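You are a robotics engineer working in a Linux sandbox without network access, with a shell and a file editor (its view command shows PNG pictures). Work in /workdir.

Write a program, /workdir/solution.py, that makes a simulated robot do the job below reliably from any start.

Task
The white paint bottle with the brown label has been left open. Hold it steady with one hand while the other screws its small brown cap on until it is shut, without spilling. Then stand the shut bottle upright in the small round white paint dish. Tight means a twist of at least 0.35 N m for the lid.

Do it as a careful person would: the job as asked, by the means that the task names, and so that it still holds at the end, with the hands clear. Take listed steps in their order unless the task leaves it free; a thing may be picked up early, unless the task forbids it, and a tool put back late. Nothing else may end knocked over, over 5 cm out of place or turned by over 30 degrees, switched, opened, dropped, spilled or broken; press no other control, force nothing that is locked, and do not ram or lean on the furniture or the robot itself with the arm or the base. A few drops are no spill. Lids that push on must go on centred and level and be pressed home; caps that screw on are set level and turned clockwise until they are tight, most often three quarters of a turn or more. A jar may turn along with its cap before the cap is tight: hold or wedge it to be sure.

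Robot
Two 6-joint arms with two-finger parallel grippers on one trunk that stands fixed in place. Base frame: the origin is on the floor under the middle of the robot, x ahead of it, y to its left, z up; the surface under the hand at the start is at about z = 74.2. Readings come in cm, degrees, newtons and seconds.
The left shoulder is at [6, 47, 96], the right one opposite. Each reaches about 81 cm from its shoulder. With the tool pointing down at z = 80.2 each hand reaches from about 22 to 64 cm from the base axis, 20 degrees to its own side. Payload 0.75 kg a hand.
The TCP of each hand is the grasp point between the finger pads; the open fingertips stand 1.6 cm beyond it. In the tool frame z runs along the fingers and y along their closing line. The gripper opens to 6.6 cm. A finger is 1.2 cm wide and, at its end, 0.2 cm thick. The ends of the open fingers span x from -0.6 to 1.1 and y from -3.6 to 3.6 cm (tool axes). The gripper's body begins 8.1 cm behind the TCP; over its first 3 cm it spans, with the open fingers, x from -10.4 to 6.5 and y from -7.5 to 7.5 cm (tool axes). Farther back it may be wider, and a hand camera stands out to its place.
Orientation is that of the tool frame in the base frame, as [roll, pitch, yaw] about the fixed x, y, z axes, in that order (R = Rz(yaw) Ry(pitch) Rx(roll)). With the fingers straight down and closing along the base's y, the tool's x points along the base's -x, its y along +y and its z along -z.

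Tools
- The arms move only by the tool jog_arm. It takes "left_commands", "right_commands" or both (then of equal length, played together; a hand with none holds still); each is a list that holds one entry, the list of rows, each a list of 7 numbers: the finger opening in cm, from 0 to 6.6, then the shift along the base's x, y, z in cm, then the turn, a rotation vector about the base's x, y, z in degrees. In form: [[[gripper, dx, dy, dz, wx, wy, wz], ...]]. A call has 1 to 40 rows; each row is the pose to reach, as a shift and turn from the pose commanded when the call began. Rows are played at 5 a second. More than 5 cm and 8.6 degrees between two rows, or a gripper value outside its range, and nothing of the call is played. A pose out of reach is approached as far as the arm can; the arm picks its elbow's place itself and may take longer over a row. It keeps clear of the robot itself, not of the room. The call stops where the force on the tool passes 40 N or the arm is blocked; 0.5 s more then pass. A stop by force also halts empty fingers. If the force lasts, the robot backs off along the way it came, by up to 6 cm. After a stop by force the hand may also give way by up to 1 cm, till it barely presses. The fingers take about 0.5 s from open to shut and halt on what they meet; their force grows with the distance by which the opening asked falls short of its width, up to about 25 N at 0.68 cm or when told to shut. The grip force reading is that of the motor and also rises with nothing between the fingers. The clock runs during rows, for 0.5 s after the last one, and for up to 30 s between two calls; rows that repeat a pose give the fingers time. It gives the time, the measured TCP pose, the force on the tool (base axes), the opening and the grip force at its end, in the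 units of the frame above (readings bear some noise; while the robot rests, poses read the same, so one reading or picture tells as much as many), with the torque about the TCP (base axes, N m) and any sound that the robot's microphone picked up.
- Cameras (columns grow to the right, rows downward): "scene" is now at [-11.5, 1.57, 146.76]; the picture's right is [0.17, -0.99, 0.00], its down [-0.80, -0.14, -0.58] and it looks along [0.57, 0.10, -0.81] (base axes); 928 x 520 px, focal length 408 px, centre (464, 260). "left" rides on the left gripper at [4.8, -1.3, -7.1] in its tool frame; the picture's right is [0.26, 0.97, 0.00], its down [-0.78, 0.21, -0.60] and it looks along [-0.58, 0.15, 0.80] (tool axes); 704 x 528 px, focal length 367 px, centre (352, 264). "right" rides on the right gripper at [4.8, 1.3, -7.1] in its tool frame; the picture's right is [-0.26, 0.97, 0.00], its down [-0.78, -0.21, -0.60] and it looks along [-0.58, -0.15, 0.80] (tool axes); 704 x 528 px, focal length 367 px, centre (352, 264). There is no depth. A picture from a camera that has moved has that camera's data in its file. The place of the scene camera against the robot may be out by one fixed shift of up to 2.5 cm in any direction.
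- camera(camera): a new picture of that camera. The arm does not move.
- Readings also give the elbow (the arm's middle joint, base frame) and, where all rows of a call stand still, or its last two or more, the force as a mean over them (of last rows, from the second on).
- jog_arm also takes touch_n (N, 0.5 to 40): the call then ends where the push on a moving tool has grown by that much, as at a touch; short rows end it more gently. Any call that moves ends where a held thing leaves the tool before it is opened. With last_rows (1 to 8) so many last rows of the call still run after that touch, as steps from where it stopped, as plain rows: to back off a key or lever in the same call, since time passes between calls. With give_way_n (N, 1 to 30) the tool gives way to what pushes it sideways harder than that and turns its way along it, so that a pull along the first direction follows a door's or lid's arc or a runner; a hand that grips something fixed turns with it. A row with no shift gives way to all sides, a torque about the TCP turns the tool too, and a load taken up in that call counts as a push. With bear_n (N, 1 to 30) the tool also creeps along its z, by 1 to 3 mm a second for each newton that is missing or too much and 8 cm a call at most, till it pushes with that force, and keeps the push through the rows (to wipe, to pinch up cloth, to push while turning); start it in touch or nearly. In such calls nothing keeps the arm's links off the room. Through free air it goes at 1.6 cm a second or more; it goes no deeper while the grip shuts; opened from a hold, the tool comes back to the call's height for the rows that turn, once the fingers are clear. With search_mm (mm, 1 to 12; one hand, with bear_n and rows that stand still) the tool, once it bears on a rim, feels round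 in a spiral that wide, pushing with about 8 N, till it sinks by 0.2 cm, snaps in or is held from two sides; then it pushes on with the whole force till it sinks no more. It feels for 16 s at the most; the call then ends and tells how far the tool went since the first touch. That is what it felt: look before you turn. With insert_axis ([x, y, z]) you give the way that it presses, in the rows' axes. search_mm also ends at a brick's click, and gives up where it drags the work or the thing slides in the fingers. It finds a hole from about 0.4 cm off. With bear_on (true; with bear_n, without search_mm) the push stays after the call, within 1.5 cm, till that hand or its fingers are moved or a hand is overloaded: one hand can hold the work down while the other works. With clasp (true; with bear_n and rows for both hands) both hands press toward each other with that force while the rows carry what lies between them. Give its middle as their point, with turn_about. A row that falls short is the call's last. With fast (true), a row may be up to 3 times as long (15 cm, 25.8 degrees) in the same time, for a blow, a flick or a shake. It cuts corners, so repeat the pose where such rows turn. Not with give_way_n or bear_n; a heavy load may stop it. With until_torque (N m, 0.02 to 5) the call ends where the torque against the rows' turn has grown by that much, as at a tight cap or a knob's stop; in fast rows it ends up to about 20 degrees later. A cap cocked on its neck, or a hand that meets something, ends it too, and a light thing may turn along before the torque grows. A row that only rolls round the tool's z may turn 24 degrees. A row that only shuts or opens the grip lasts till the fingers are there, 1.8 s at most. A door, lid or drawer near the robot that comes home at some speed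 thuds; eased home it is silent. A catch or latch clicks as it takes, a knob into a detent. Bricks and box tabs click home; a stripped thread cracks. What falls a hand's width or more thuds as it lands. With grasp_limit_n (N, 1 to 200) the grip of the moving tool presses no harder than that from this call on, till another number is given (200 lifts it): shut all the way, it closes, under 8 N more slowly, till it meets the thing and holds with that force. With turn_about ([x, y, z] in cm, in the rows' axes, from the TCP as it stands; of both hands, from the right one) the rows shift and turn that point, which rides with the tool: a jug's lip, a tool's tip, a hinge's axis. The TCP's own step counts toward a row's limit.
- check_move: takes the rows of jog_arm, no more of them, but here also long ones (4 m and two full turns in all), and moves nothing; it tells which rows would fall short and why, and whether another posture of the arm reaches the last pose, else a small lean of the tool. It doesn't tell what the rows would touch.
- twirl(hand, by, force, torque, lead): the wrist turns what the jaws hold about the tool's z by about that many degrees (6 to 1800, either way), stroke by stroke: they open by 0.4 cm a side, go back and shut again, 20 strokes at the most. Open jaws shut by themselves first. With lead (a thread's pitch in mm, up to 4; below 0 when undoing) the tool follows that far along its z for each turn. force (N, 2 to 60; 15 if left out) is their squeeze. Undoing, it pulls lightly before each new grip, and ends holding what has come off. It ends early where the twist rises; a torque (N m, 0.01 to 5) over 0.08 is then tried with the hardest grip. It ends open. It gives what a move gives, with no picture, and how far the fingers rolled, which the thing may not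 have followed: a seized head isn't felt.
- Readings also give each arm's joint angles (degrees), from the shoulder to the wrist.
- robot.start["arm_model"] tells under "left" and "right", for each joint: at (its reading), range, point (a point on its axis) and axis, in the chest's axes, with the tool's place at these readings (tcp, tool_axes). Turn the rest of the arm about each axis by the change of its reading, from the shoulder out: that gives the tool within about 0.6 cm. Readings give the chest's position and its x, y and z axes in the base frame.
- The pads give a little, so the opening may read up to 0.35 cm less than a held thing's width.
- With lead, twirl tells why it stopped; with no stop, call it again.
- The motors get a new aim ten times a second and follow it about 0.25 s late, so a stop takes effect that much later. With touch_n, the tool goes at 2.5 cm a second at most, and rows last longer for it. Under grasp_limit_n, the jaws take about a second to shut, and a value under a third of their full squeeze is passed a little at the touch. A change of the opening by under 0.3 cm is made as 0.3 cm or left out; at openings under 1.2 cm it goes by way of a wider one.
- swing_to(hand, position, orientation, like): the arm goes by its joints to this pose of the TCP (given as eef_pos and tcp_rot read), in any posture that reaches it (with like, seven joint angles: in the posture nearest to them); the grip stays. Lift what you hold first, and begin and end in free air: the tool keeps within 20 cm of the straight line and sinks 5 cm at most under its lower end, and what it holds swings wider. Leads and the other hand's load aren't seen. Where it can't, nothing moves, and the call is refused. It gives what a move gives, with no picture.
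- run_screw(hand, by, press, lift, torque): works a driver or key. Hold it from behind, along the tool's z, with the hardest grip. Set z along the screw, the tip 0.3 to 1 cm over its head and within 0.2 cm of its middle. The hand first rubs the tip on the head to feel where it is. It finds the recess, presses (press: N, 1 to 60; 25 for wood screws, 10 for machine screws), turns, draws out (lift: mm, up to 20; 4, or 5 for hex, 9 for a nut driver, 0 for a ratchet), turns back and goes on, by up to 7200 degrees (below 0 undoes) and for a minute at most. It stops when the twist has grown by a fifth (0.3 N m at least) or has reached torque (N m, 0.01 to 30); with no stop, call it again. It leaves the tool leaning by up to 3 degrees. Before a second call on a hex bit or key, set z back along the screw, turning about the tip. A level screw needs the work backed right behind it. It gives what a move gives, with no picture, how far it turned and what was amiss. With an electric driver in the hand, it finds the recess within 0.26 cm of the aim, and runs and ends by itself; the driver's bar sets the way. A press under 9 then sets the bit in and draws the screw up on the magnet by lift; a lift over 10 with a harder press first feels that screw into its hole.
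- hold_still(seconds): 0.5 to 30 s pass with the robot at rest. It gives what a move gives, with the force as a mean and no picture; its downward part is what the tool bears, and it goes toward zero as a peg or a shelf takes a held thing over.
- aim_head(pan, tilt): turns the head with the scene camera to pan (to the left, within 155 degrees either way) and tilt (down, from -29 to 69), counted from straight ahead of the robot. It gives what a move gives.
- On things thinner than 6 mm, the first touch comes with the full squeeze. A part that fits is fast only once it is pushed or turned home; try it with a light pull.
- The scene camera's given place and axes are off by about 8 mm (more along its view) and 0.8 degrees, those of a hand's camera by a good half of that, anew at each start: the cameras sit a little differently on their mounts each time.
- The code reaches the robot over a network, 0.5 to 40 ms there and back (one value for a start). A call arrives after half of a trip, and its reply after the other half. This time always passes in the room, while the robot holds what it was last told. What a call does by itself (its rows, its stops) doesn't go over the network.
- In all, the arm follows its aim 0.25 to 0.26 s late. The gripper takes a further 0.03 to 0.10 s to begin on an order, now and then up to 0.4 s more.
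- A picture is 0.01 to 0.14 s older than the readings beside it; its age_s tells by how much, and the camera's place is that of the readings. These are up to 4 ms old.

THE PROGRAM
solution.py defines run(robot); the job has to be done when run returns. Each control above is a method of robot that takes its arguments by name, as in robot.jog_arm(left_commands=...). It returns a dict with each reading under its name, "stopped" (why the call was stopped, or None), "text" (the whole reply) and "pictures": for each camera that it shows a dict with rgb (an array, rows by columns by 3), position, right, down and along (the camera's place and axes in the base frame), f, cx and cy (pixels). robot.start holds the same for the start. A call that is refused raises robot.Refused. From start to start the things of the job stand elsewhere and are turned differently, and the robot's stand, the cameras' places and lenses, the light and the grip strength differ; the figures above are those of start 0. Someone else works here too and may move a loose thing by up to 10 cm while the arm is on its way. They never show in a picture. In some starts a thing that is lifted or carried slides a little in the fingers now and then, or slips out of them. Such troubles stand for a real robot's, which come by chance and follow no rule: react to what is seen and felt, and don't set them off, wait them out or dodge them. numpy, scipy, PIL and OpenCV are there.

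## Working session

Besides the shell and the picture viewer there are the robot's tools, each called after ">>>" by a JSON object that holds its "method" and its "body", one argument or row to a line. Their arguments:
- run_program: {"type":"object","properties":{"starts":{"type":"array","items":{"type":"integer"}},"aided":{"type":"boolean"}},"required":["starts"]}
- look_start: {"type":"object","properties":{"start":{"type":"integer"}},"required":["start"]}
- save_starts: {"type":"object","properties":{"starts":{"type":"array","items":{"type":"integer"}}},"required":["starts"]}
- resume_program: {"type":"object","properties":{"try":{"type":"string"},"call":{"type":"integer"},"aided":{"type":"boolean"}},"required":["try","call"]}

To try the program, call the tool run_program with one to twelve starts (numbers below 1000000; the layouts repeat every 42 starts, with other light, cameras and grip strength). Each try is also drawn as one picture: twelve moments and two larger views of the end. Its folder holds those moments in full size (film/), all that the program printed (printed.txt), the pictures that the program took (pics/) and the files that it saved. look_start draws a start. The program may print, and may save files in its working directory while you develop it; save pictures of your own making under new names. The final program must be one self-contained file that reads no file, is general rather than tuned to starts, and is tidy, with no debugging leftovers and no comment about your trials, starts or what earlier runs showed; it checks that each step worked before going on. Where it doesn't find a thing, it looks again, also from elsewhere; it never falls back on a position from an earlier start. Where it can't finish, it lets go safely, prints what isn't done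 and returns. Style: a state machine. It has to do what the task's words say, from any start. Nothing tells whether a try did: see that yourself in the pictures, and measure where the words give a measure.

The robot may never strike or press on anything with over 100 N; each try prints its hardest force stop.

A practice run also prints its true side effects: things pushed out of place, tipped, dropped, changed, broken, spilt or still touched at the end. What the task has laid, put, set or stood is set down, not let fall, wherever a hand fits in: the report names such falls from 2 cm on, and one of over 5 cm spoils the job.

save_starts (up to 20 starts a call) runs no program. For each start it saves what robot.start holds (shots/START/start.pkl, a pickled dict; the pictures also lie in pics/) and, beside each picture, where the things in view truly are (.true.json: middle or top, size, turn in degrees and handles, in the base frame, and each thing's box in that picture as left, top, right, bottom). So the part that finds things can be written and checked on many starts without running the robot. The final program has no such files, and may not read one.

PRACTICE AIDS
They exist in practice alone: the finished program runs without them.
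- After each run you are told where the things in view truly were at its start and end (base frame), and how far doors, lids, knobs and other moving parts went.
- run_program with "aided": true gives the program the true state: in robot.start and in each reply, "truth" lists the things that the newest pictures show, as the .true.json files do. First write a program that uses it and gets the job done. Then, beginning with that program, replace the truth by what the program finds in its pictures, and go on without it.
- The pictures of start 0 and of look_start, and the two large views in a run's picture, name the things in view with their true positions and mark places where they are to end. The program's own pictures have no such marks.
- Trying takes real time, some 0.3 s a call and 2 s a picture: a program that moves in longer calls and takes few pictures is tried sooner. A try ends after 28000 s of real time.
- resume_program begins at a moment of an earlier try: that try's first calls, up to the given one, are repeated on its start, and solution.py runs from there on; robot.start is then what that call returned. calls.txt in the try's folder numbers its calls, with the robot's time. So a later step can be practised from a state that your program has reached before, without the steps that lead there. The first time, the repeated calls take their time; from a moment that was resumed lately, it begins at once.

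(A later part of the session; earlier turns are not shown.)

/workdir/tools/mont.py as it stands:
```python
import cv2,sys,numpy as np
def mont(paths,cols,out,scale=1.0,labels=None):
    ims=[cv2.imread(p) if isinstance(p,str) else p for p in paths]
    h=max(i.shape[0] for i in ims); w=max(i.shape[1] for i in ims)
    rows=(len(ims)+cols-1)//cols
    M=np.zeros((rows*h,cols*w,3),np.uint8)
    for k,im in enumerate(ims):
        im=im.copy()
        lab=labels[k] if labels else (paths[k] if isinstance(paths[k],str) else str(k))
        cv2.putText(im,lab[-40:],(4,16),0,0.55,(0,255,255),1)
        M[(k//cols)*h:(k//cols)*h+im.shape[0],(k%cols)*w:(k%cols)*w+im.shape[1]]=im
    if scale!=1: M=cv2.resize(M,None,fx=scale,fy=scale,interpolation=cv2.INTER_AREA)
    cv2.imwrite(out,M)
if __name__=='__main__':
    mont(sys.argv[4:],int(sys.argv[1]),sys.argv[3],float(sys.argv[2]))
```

View /workdir/view/a.png

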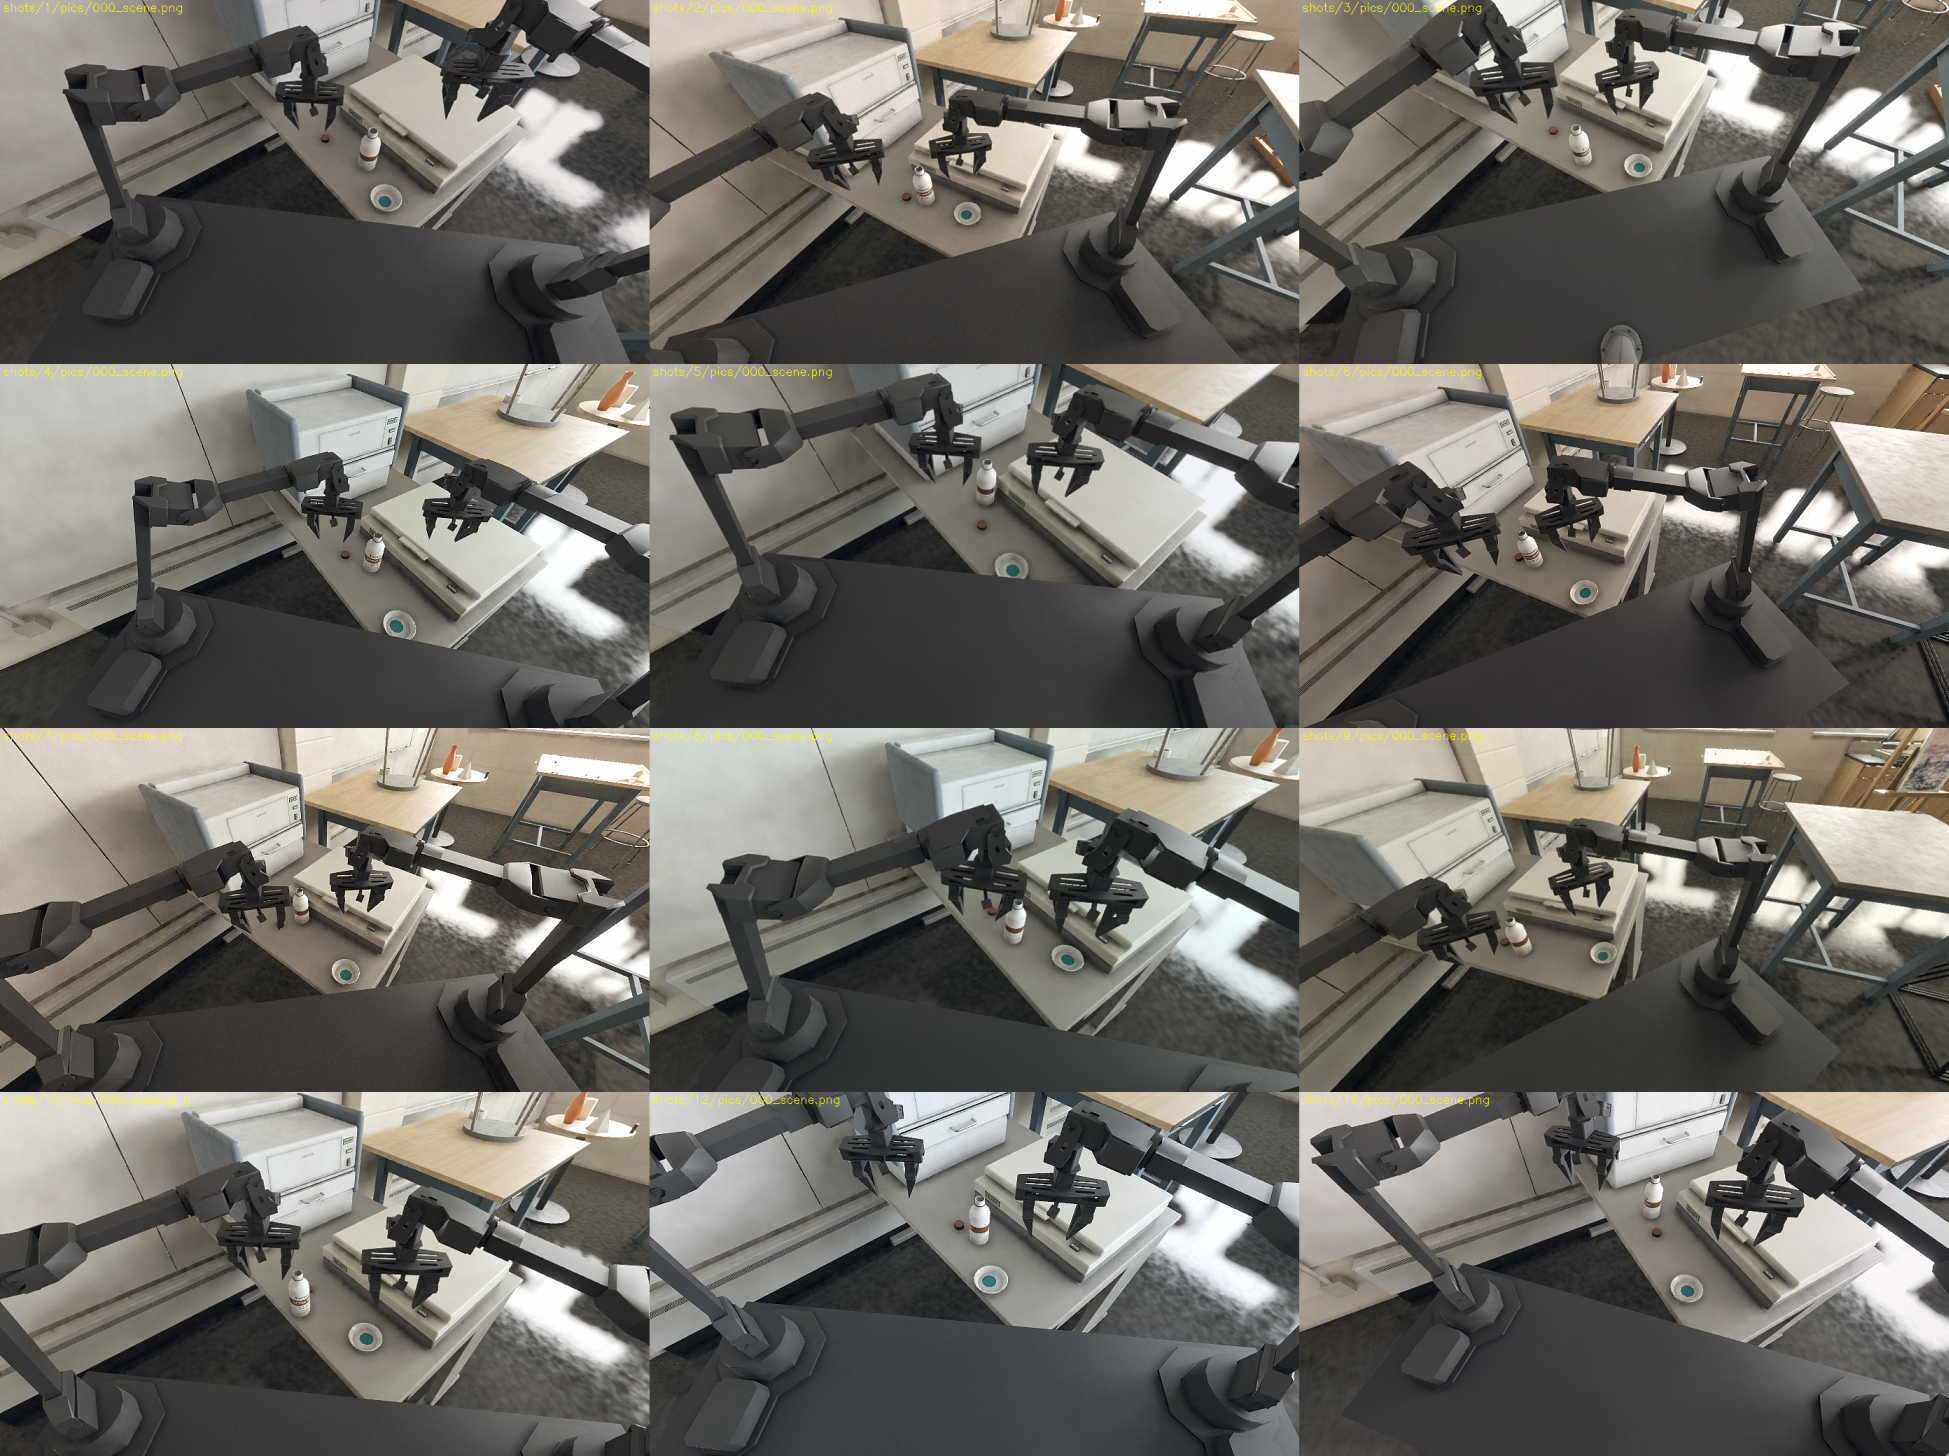

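View /workdir/view/b.png

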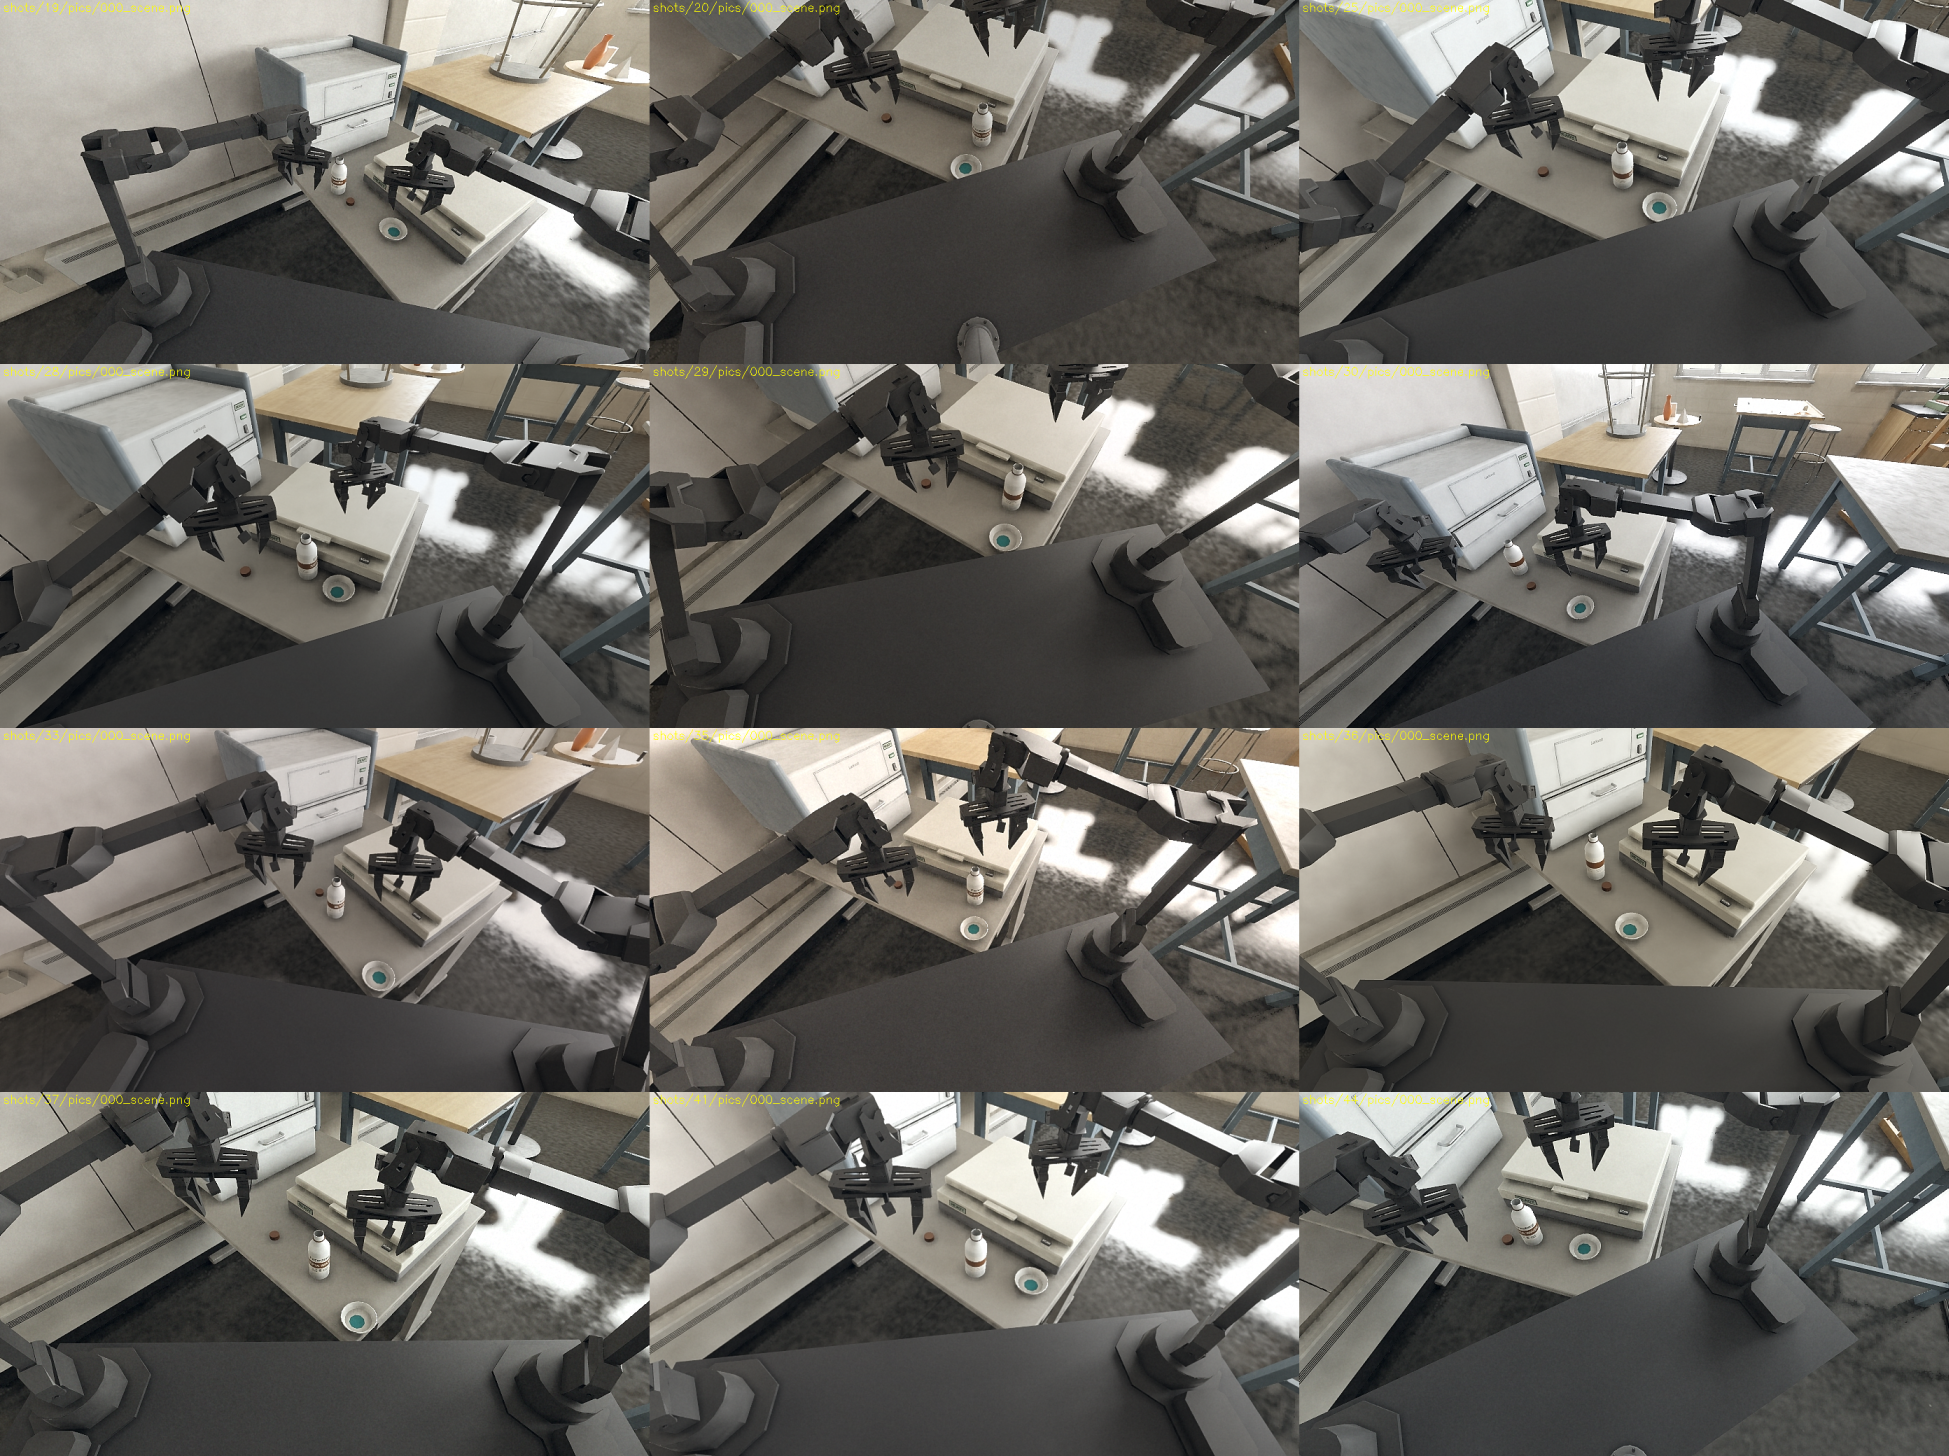

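```bash
cd /workdir && cat > tools/top.py <<'E'
import pickle,json,sys,cv2,numpy as np
sys.path.insert(0,'tools')
from mont import mont
def top(p,z=74.2,x0=10,x1=95,y0=-50,y1=45,s=7):
    xs=x1-np.arange(int((x1-x0)*s))/s; ys=y1-np.arange(int((y1-y0)*s))/s
    X,Y=np.meshgrid(xs,ys,indexing='ij')
    P=np.stack([X,Y,np.full_like(X,z)],-1)-p['position']
    d=P@p['along']
    u=p['cx']+p['f']*(P@p['right'])/d; v=p['cy']+p['f']*(P@p['down'])/d
    im=cv2.remap(p['rgb'][...,::-1].copy(),u.astype('f4'),v.astype('f4'),cv2.INTER_CUBIC)
    f=lambda x,y:(int((y1-y)*s),int((x1-x)*s))
    for x in range(x0,x1,10): cv2.line(im,f(x,y0),f(x,y1),(0,90,0),1); cv2.putText(im,str(x),f(x,y1-1),0,.4,(0,255,0))
    for y in range(y0,y1,10): cv2.line(im,f(x0,y),f(x1,y),(0,90,0),1); cv2.putText(im,str(y),f(x0+1,y),0,.4,(0,255,0))
    cv2.circle(im,f(6,-47),int(56*s),(0,0,255),1); cv2.circle(im,f(6,47),int(60*s),(255,0,0),1);cv2.circle(im,f(6,47),int(77*s),(255,0,0),1)
    return im,f
if __name__=='__main__':
    ims=[]
    for s in sys.argv[1:]:
        d=pickle.load(open(f'shots/{s}/start.pkl','rb'))
        im,f=top(d['pictures']['scene'])
        for t in json.load(open(f'shots/{s}/pics/000_scene.true.json'))['things']:
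            if 'size' in t: cv2.circle(im,f(*t['centre'][:2]),int(t['size'][0]/2*7),(255,0,255),1)
        ims.append(im)
    mont(ims,3,'view/a.png',1.0,sys.argv[1:])
E
python3 tools/top.py 0 5 12 29 36 37
```

```text
(no output)
```

View /workdir/view/a.png

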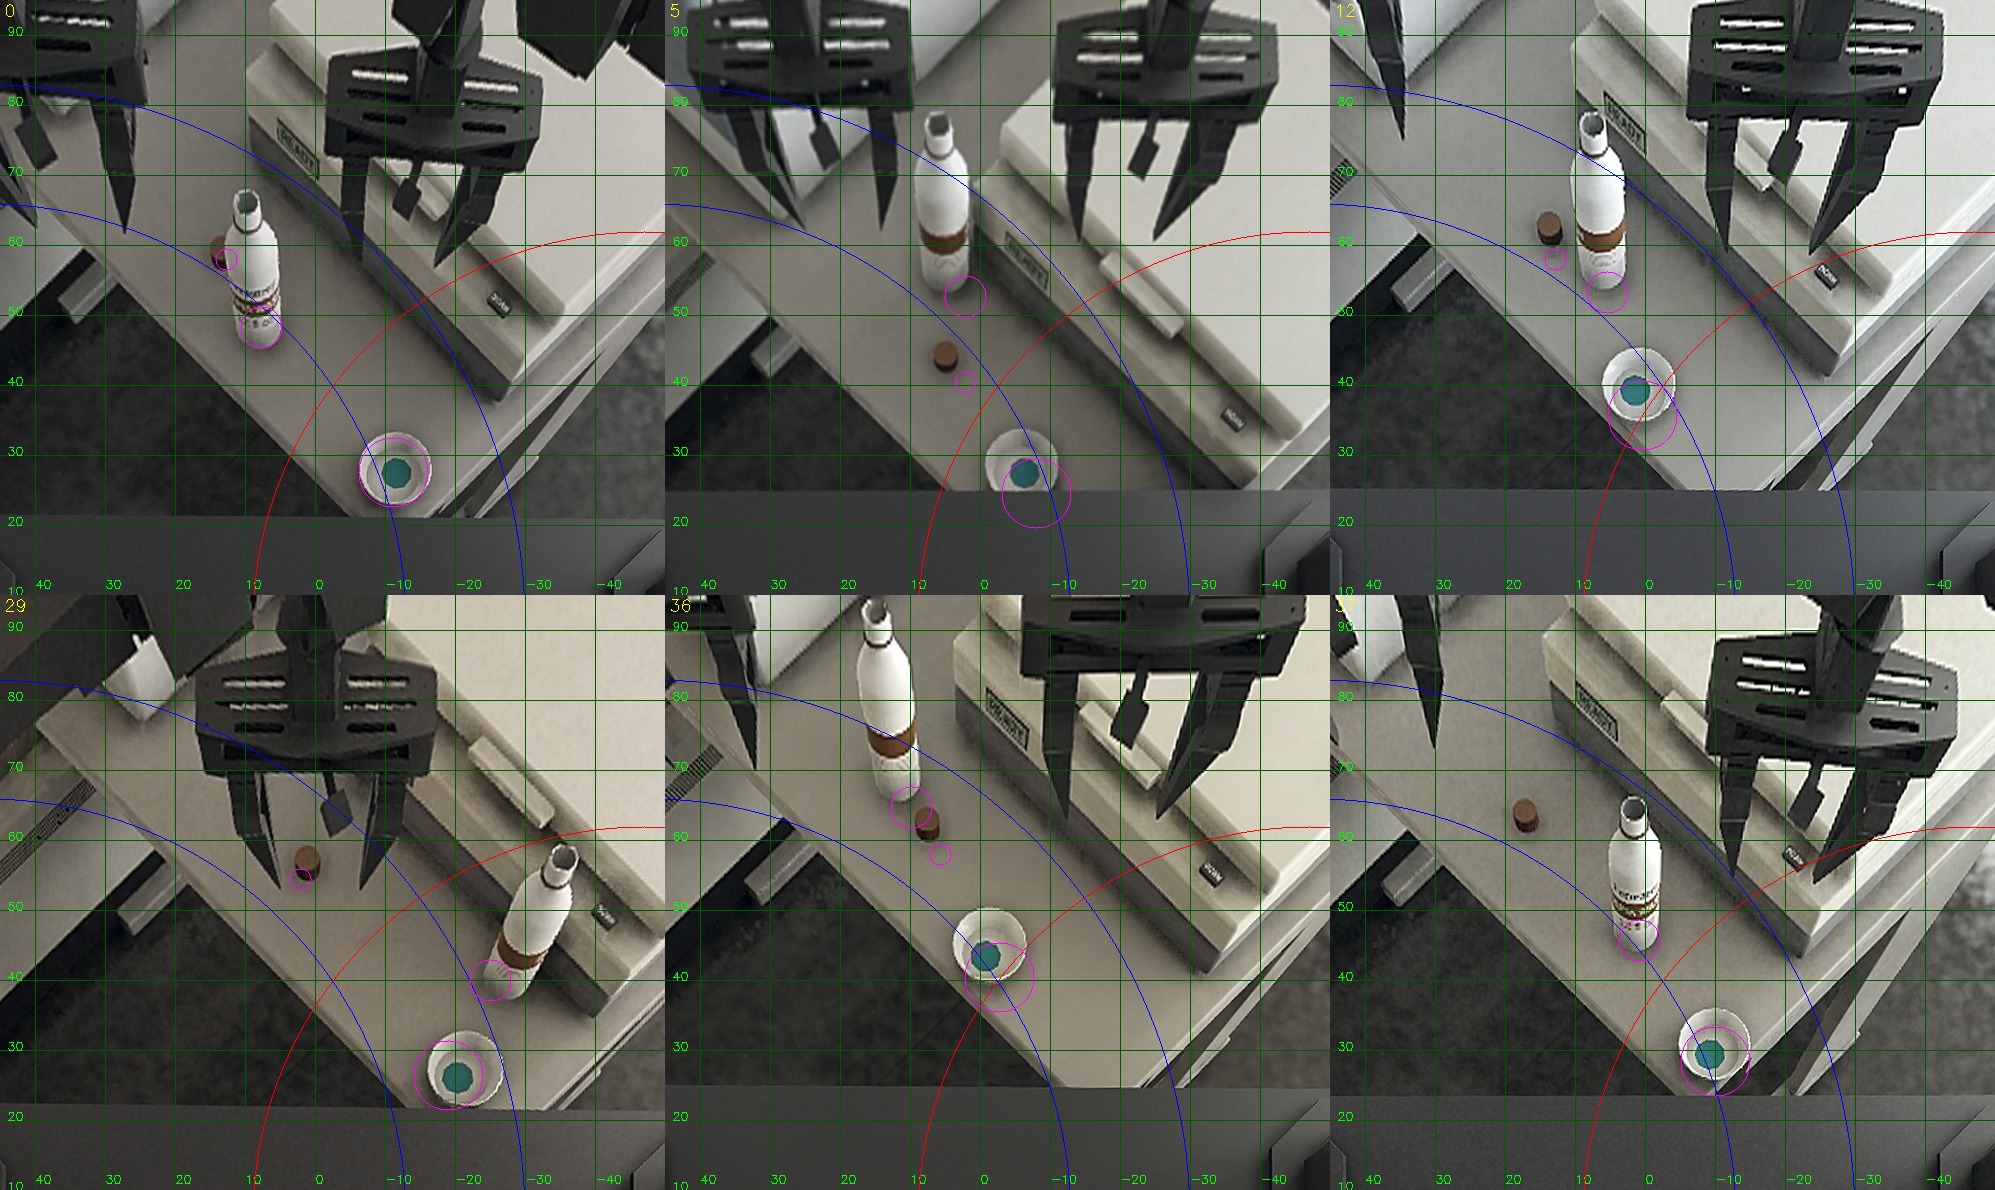

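```bash
mkdir -p /workdir/dev && cd /workdir && cat > dev/lib0.py <<'E'
import pickle, time
import numpy as np
import cv2
from scipy.spatial.transform import Rotation as Rot

UP = np.array([0., 0., 1.])
SHOULDER = {'left': np.array([6., 47., 96.]), 'right': np.array([6., -47., 96.])}
def unit(v):
    v = np.asarray(v, float); return v / np.linalg.norm(v)
def rpy(R): return Rot.from_matrix(R).as_euler('xyz', degrees=True)
def from_rpy(a): return Rot.from_euler('xyz', a, degrees=True).as_matrix()
def rotv(w): return Rot.from_rotvec(np.asarray(w, float), degrees=True).as_matrix()
def logR(R): return Rot.from_matrix(R).as_rotvec(degrees=True)
def tool_axes(heading, pitch, roll=0.):
    """heading: deg of the fingers' way; pitch: deg below level (90 = down)"""
    h, p = np.radians([heading, pitch])
    z = np.array([np.cos(h) * np.cos(p), np.sin(h) * np.cos(p), -np.sin(p)])
    y = np.array([-np.sin(h), np.cos(h), 0.])
    return np.column_stack([np.cross(y, z), y, z]) @ rotv([0, 0, roll])
def bearing(hand, p):
    d = np.asarray(p[:2]) - SHOULDER[hand][:2]
    return np.degrees(np.arctan2(d[1], d[0]))

class Dev:
    def __init__(s, robot):
        s.r = robot; s.last = robot.start; s.log = []
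        s.grip = {h: robot.start[h + '_finger_gap'] for h in SHOULDER}
        s.truth = {}
        s.note('start', {}, robot.start)
    def note(s, name, kw, rep):
        for t in rep.get('truth', []) or []:
            if isinstance(t, dict): s.truth[t['name']] = t
        e = {k: v for k, v in rep.items() if k != 'pictures'}
        e['pictures'] = {c: dict(p) for c, p in (rep.get('pictures') or {}).items()}
        s.log.append((name, kw, e))
    def call(s, name, **kw):
        rep = getattr(s.r, name)(**kw)
        s.note(name, kw, rep)
        if 'left_eef_pos' in rep: s.last = rep
        return rep
    def save(s):
        for _, _, e in s.log:
            for p in e['pictures'].values():
                if not isinstance(p['rgb'], bytes): p['rgb'] = cv2.imencode('.png', p['rgb'][..., ::-1])[1].tobytes()
        pickle.dump(s.log, open('log.pkl', 'wb'))
    def pose(s, h):
        return np.array(s.last[h + '_eef_pos']), from_rpy(s.last[h + '_tcp_rot'])
    def show(s, h, tag=''):
        l = s.last
        print(tag, 't%.1f' % l['clock'], h[0], l[h + '_eef_pos'], l[h + '_tcp_rot'], 'F', l[h + '_force'], 'T', l[h + '_torque'], 'gap', l[h + '_finger_gap'], l[h + '_grip_force'], 'q', l[h + '_joint angles'], l.get('stopped'))
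    def jog(s, h, d=(0, 0, 0), w=(0, 0, 0), grip=None, step=2., turn=6., hold=0, **kw):
        if grip is not None: s.grip[h] = grip
        d = np.array(d, float); w = np.array(w, float)
        n = int(max(1, np.ceil(np.linalg.norm(d) / step), np.ceil(np.linalg.norm(w) / turn)))
        n = min(n, 40 - hold)
        rows = [[s.grip[h], *(d * k / n), *(w * k / n)] for k in list(range(1, n + 1)) + [n] * hold]
        return s.call('jog_arm', **{h + '_commands': [[[float(x) for x in r] for r in rows]]}, **kw)
    def goto(s, h, p, R=None, it=1, **kw):
        for _ in range(it):
            p0, R0 = s.pose(h)
            rep = s.jog(h, np.array(p) - p0, logR(R @ R0.T) if R is not None else (0, 0, 0), **kw)
        return rep
    def swing(s, h, p, R, like=None):
        kw = dict(hand=h, position=[float(x) for x in p], orientation=[float(x) for x in rpy(R)])
        if like is not None: kw['like'] = [float(x) for x in like]
        return s.call('swing_to', **kw)
    def cam(s, c):
        return s.call('camera', camera=c)['pictures'][c]
E
cat > dev/e1.py <<'E'
def run(robot):
    D = Dev(robot)
    try:
        body(D)
    finally:
        D.save()
def body(D):
    print(D.r.start.keys(), type(D.r.start.get('truth')))
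    print(D.r.start.get('truth'))
    b = np.array(D.truth['sepia wash bottle']['centre'])
    r = D.jog('left', (0, 0, 5))
    print(r.keys(), r['text'], r['pictures'].keys())
    r = D.call('camera', camera='scene'); print(r.keys(), r['text'])
    D.swing('right', (30, -35, 105), tool_axes(bearing('right', (30, -35)), 90)); D.show('right')
    hd = bearing('left', b); u = np.array([np.cos(np.radians(hd)), np.sin(np.radians(hd)), 0])
    p = b - 16 * u; p[2] = 100
    r = D.swing('left', p, tool_axes(hd, 0)); print(r['text']); print(p, rpy(tool_axes(hd, 0)))
    D.cam('scene'); D.cam('left')
    for back, z in [(16, 85), (12, 85), (8, 85), (6, 85)]:
        p = b - back * u; p[2] = z
        for k in range(3):
            D.goto('left', p, tool_axes(hd, 0)); D.show('left', str(p.round(2)))
        D.cam('left')
    D.cam('scene')
    for g in (4, 2, 0, 6.6):
        D.jog('left', grip=g, hold=2); D.show('left'); D.cam('left')
E
cat > tools/mk.sh <<'E'
#!/bin/bash
cd /workdir; cat "$@" > solution.py; python3 -m py_compile solution.py
E
chmod +x tools/mk.sh; tools/mk.sh dev/lib0.py dev/e1.py
```

```text
(no output)
```

>>> {"method": "run_program", "body": {
  "starts": [1],
  "aided": true
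}}

```text
start 1: the program ran to its end; ended at 22 s after 31 calls; force stops 0; side effects: none; picture: runs/004_start1/film.png
truly, at the start (base frame, cm): sepia wash bottle middle [44.3, -7.2, 82.6], turned 82.0 degrees; paint dish middle [30.1, -13.9, 75.4], turned 178.0 degrees; flatbed scanner scan button middle [40.4, -26.3, 83.5], slid to -0.0 (shut 0.0, open 0.2); lid middle [54.4, 9.2, 75.0], turned -45.0 degrees; scanner lid middle [67.8, -28.2, 85.0], turned to -0.0 degrees (shut 0.0, open 80.0)
truly, at the end (base frame, cm): sepia wash bottle middle [44.3, -7.2, 82.6], turned 82.0 degrees; paint dish middle [30.1, -13.9, 75.4], turned 178.0 degrees; flatbed scanner scan button middle [40.4, -26.3, 83.5], slid to -0.0 (shut 0.0, open 0.2); scanner lid middle [67.8, -28.2, 85.0], turned to -0.0 degrees (shut 0.0, open 80.0)
truly, parts that move: flatbed scanner scan button slides from 0 (shut) to 2 (open) mm: -0 at the start, -0 to -0 on the way, -0 at the end; scanner lid turns from 0 (shut) to 80 (open) degrees: -0 at the start, -0 to -0 on the way, -0 at the end
5.07] [7.5, 89.2, -47.3] F [-5.4, 9.7, 8.7] T [-0.23, -0.12, -0.05] gap 6.6 0.1 q [54.9, 42.2, 0.0, 126.5, 0.1, -79.4, -0.2] None
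[35.07  5.87 85.  ] t9.5 l [35.05, 5.78, 84.83] [58.8, 89.9, 4.0] F [-4.3, 5.8, 5.4] T [-0.29, -0.24, 0.05] gap 6.6 0.2 q [54.9, 42.2, 0.0, 126.5, 0.1, -78.6, -0.2] None
[37.37  2.6  85.  ] t10.4 l [37.28, 2.7, 85.07] [156.3, 89.8, 101.4] F [-9.1, 9.6, 8.3] T [-0.29, -0.24, 0.07] gap 6.6 0.1 q [54.8, 43.5, 0.0, 118.5, -0.1, -71.7, -0.1] None
[37.37  2.6  85.  ] t11.1 l [37.43, 2.51, 85.0] [163.5, 89.8, 108.6] F [-8.5, 9.3, 8.1] T [-0.29, -0.21, 0.07] gap 6.6 0.0 q [54.7, 43.7, 0.0, 117.9, -0.2, -71.4, -0.1] None
[37.37  2.6  85.  ] t11.8 l [37.55, 2.63, 84.97] [-63.8, 89.9, -118.2] F [-3.7, 5.9, 8.9] T [0.35, 0.21, -0.09] gap 6.6 0.2 q [54.7, 43.9, 0.0, 117.9, 0.3, -71.8, -0.1] None
[39.68 -0.67 85.  ] t12.8 l [39.62, -0.45, 84.86] [2.9, 89.8, -51.8] F [-8.2, 10.9, 7.9] T [-0.32, -0.22, 0.11] gap 6.6 0.0 q [54.7, 46.8, 0.0, 109.1, 0.0, -66.1, -0.1] None
[39.68 -0.67 85.  ] t13.5 l [39.73, -0.77, 84.96] [3.0, 89.8, -51.8] F [-7.7, 12.7, 8.4] T [-0.25, -0.25, -0.06] gap 6.6 0.0 q [54.8, 46.9, 0.0, 108.4, 0.0, -65.5, -0.1] None
[39.68 -0.67 85.  ] t14.2 l [39.72, -0.77, 84.73] [179.5, 89.6, 124.7] F [-2.4, 4.1, 2.6] T [-0.31, -0.27, -0.02] gap 6.6 0.1 q [54.8, 46.9, 0.0, 108.4, 0.0, -64.8, -0.1] None
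[40.84 -2.3  85.  ] t14.9 l [40.68, -2.15, 85.24] [-171.0, 90.0, 134.2] F [-6.3, 12.1, 7.5] T [-0.27, -0.3, -0.06] gap 6.6 0.0 q [54.8, 47.7, 0.0, 104.5, 0.0, -62.2, -0.1] None
[40.84 -2.3  85.  ] t15.6 l [40.85, -2.39, 85.11] [-32.2, 90.0, -86.9] F [-7.7, 11.9, 8.3] T [-0.29, -0.26, -0.01] gap 6.6 0.1 q [54.8, 48.2, 0.0, 103.7, 0.0, -61.8, 0.0] None
[40.84 -2.3  85.  ] t16.4 l [40.85, -2.39, 84.91] [-156.6, 89.9, 148.7] F [-7.6, 9.3, 7.6] T [0.04, 0.03, 0.05] gap 6.6 0.1 q [54.8, 48.4, 0.0, 103.6, 0.0, -61.8, 0.0] None
 t17.7 l [40.87, -2.41, 84.92] [-151.9, 89.9, 153.4] F [-6.2, 8.0, 6.2] T [-0.21, -0.09, 0.04] gap 4.01 0.0 q [54.8, 48.4, 0.0, 103.5, 0.0, -61.8, 0.0] None
 t19.0 l [40.87, -2.42, 84.92] [-147.9, 89.9, 157.3] F [-4.2, 5.9, 5.6] T [-0.09, -0.04, -0.04] gap 1.99 0.1 q [54.8, 48.5, 0.0, 103.5, 0.0, -61.8, 0.0] None
 t20.3 l [40.87, -2.44, 84.93] [-143.1, 89.9, 162.1] F [-4.0, 5.0, 5.2] T [-0.07, -0.07, -0.05] gap 0.0 24.2 q [54.8, 48.5, 0.0, 103.5, 0.0, -61.8, 0.0] None
 t21.9 l [40.87, -2.44, 84.91] [-143.4, 89.9, 161.8] F [-0.3, 1.6, 5.6] T [0.13, 0.1, -0.02] gap 6.6 0.0 q [54.8, 48.5, 0.0, 103.5, 0.0, -61.8, 0.0] None
```

```bash
cd /workdir && ls runs/004_start1 runs/004_start1/pics runs/004_start1/film; head -c 5000 runs/004_start1/printed.txt; head -8 runs/004_start1/calls.txt | cut -c1-200
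```

```text
runs/004_start1:
calls.txt
film
film.png
log.pkl
pics
printed.txt
solution.py

runs/004_start1/film:
00_0s.png
01_1s.png
02_1s.png
03_6s.png
04_11s.png
05_11s.png
06_16s.png
07_16s.png
08_16s.png
09_22s.png
10_22s.png
11_22s.png

runs/004_start1/pics:
000_left.json
000_left.png
000_right.json
000_right.png
000_scene.json
000_scene.png
002_scene.json
002_scene.png
005_scene.json
005_scene.png
006_left.json
006_left.png
010_left.json
010_left.png
015_left.json
015_left.png
019_left.json
019_left.png
024_left.json
024_left.png
025_scene.json
025_scene.png
027_left.json
027_left.png
029_left.json
029_left.png
031_left.json
031_left.png
034_left.json
034_left.png
dict_keys(['stopped', 'text', 'clock', 'left_eef_pos', 'left_tcp_rot', 'left_force', 'left_torque', 'left_finger_gap', 'left_grip_force', 'left_joint angles', 'left_elbow', 'right_eef_pos', 'right_tcp_rot', 'right_force', 'right_torque', 'right_finger_gap', 'right_grip_force', 'right_joint angles', 'right_elbow', 'chest position', 'chest axes', 'head pan, tilt', 'truth', 'pictures', 'arm_model']) <class 'list'>
[{'name': 'sepia wash bottle', 'centre': [44.3, -7.2, 82.6], 'size': [6.2, 6.2, 16.8], 'yaw': 82.0, 'tilt': 0, 'foot_top_z': [74.2, 91.0]}, {'name': 'paint dish', 'centre': [30.1, -13.9, 75.4], 'size': [10.0, 9.8, 2.3], 'yaw': 178.0, 'tilt': 0, 'foot_top_z': [74.2, 76.5]}, {'name': 'flatbed scanner scan button', 'centre': [40.4, -26.3, 83.5], 'handles': [[40.4, -26.3, 83.7]], 'moves': 'slides', 'axis': [0.0, 0.0, -1.0], 'now': -0.0, 'shut_open': [0.0, 0.2]}, {'name': 'lid', 'centre': [54.4, 9.2, 75.0], 'size': [3.4, 3.4, 1.6], 'yaw': -45.0, 'tilt': 0, 'foot_top_z': [74.2, 75.8]}, {'name': 'scanner lid', 'centre': [67.8, -28.2, 85.0], 'handles': [[53.7, -14.1, 85.2]], 'moves': 'turns', 'axis': [0.71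, 0.71, 0.0], 'pivot': [81.0, -41.4, 84.2], 'now': -0.0, 'shut_open': [0.0, 80.0]}]
dict_keys(['stopped', 'text', 'clock', 'left_eef_pos', 'left_tcp_rot', 'left_force', 'left_torque', 'left_finger_gap', 'left_grip_force', 'left_joint angles', 'left_elbow', 'right_eef_pos', 'right_tcp_rot', 'right_force', 'right_torque', 'right_finger_gap', 'right_grip_force', 'right_joint angles', 'right_elbow', "left joints allow a turn about the tool's z of", 'chest position', 'chest axes', 'head pan, tilt', 'truth', 'pictures']) clock: 1.2
left_eef_pos: [34.16, 9.37, 106.73]
left_tcp_rot: [179.5, -0.3, 180.0]
left_force: [-14.3, 19.7, -11.4]
left_torque: [-0.25, -0.24, 0.01]
left_finger_gap: 6.6
left_grip_force: 0.1
left_joint angles: [53.2, 24.2, 0.0, 54.6, 0.0, 101.7, 53.1]
left_elbow: [16.6, 32.82, 120.9]
right_eef_pos: [34.29, -24.01, 108.23]
right_tcp_rot: [-179.6, -0.4, -180.0]
right_force: [1.4, -0.2, 1.8]
right_torque: [-0.09, 0.21, 0.05]
right_finger_gap: 6.6
right_grip_force: 0.1
right_joint angles: [39.1, 1.5, 0.0, 83.9, 0.0, 95.1, 39.0]
right_elbow: [11.2, -42.7, 125.8]
left joints allow a turn about the tool's z of: [220.0, -120.0]
chest position: [0.02, -0.0, 95.99]
chest axes: [[1.0, 0.0, 0.0], [0.0, 1.0, 0.0], [0.0, 0.0, 1.0]]
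head pan, tilt: [8.2, 56.6] dict_keys([])
dict_keys(['stopped', 'text', 'taken', 'truth', 'pictures']) taken
 t2.4 r [30.16, -34.74, 104.36] [-180.0, -1.6, -153.5] F [11.4, 6.3, 4.8] T [-0.1, 0.32, -0.04] gap 6.6 0.0 q [26.9, -15.4, 0.0, 109.6, 0.0, 87.5, 0.4] None
solution.py:85: UserWarning: Gimbal lock detected. Setting third angle to zero since it is not possible to uniquely determine all angles.
  r = D.swing('left', p, tool_axes(hd, 0)); print(r['text']); print(p, rpy(tool_axes(hd, 0)))
clock: 6.1
left_eef_pos: [35.32, 5.8, 98.19]
left_tcp_rot: [-176.8, 87.6, 128.7]
left_force: [9.6, -11.5, -7.7]
left_torque: [0.37, 0.27, -0.08]
left_finger_gap: 6.6
left_grip_force: 0.1
left_joint angles: [54.6, 14.5, 0.0, 130.2, 0.1, -52.3, 0.0]
left_elbow: [13.7, 36.2, 123.5]
right_eef_pos: [30.06, -34.9, 104.29]
right_tcp_rot: [-180.0, -1.6, -153.4]
right_force: [8.9, 6.2, 2.9]
right_torque: [-0.19, 0.25, -0.06]
right_finger_gap: 6.6
right_grip_force: 0.0
right_joint angles: [26.7, -15.8, 0.0, 110.0, 0.0, 87.4, 0.1]
right_elbow: [3.78, -48.13, 126.51]
chest position: [0.02, -0.0, 95.99]
chest axes: [[1.0, 0.0, 0.0], [0.0, 1.0, 0.0], [0.0, 0.0, 1.0]]
head pan, tilt: [8.2, 56.6]
solution.py:72: UserWarning: Gimbal lock detected. Setting third angle to zero since it is not possible to uniquely determine all angles.
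  body(D)
[ 35.06644436   5.8668072  100.        ] [54.753365 90.        0.      ]
[35.07  5.87 85.  ] t8.1 l [34.63, 6.36, 86.2] [4.9, 89.2, -49.9] F [-3.9, 7.9, 10.0] T [0.32, 0.23, -0.11] gap 6.6 0.1 q [54.9, 39.6, 0.0, 128.8, 0.1, -79.1, -0.1] None
[35.07  5.87 85.  ] t8.8 l [35.01, 5.79, 85.07] [7.5, 89.2, -47.3] F [-5.4, 9.7, 8.7] T [-0.23, -0.12, -0.05] gap 6.6 0.1 q [54.9, 42.2, 0.0, 126.5, 0.1, -79.4, -0.2] None
[35.07  5.87 85.  ] t9.5 l [35.05, 5.78, 84.83] [58.8, 89.9, 4.0] F [-4.3, 5.8, 5.4] T [-0.29, -0.24, 0.05] gap 6.6 0.2 q [54.9, 42.2, 0.0, 126.5, 0.1, -78.6, -0.2] None
[37.37  2.6  85.  ] t10.4 l [37.28, 2.7, 85.07] [156.3, 89.8, 101.4] F [-9.1, 9.6, 8.3] T [-0.29, -0.24, 0.07] gap 6.6 0.1 q [54.8, 43.5, 0.0, 118.5, -0.1, -71.7, -0.1] None
[37.37  2.6  85.  ] t11.1 l [37.43, 2.51, 85.0] [163.5, 89.8, 108.6] F [-8.5, 9.3, 8.1] T [-0.29, -0.21, 0.07] gap 6.6 0.0 q [54.7, 43.7, 0.0, 117.9, -0.2, -71.4, -0.1] None
[37.37  2.6  85.  ] t11.8 l [37.55, 2.63, 84.97] [-63.8, 89.9, -118.2] F [-3.7, 5.9, 8.9] T [0.35, 0.21, -0.09] gap 6.6 0.2 q [54.7, 43.9, 0.0, 117.9, 0.3, -71.8, -0.1] None
[39.68 -0.67 85.  ] t12.8 l [39.62, -0.45, 84.86] [2.9, 89.8, -51.8] F [-8.2, 10.9, 7.9] T [-0.32, -0.22, 0.11] gap 6.6 0.0 q [54.7, 46.8, 0.0, 109.1, 0.0, -66.1, -0.1] None
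[39.68 -0.671 1.2 s jog_arm
2 1.2 s camera
3 2.4 s swing_to
4 6.1 s swing_to
5 6.1 s camera
6 6.1 s camera
7 8.1 s jog_arm
8 8.8 s jog_arm
```

View /workdir/runs/004_start1/film.png

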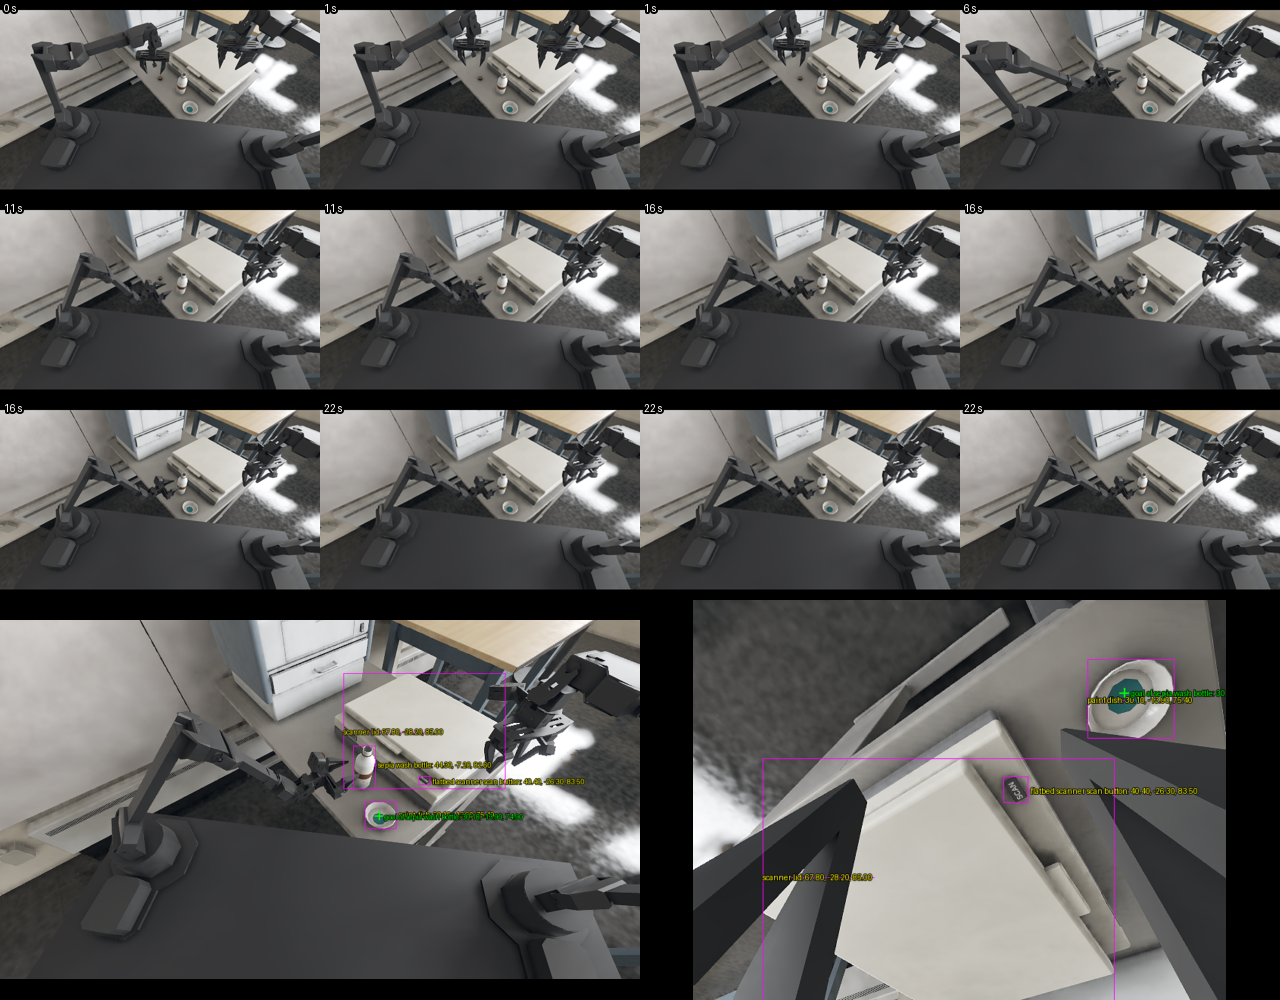

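```bash
cd /workdir && cat runs/004_start1/pics/024_left.json; python3 tools/mont.py 3 0.9 view/a.png runs/004_start1/pics/{006,010,019,024,029,031}_left.png
```

```text
{"position": [35.64, 2.51, 80.18], "right": [0.7888, 0.5582, -0.2573], "down": [-0.1748, 0.6051, 0.7766], "along": [0.5892, -0.5676, 0.5749], "f": 367.0, "cx": 352.0, "cy": 264.0, "age_s": 0.016}
```

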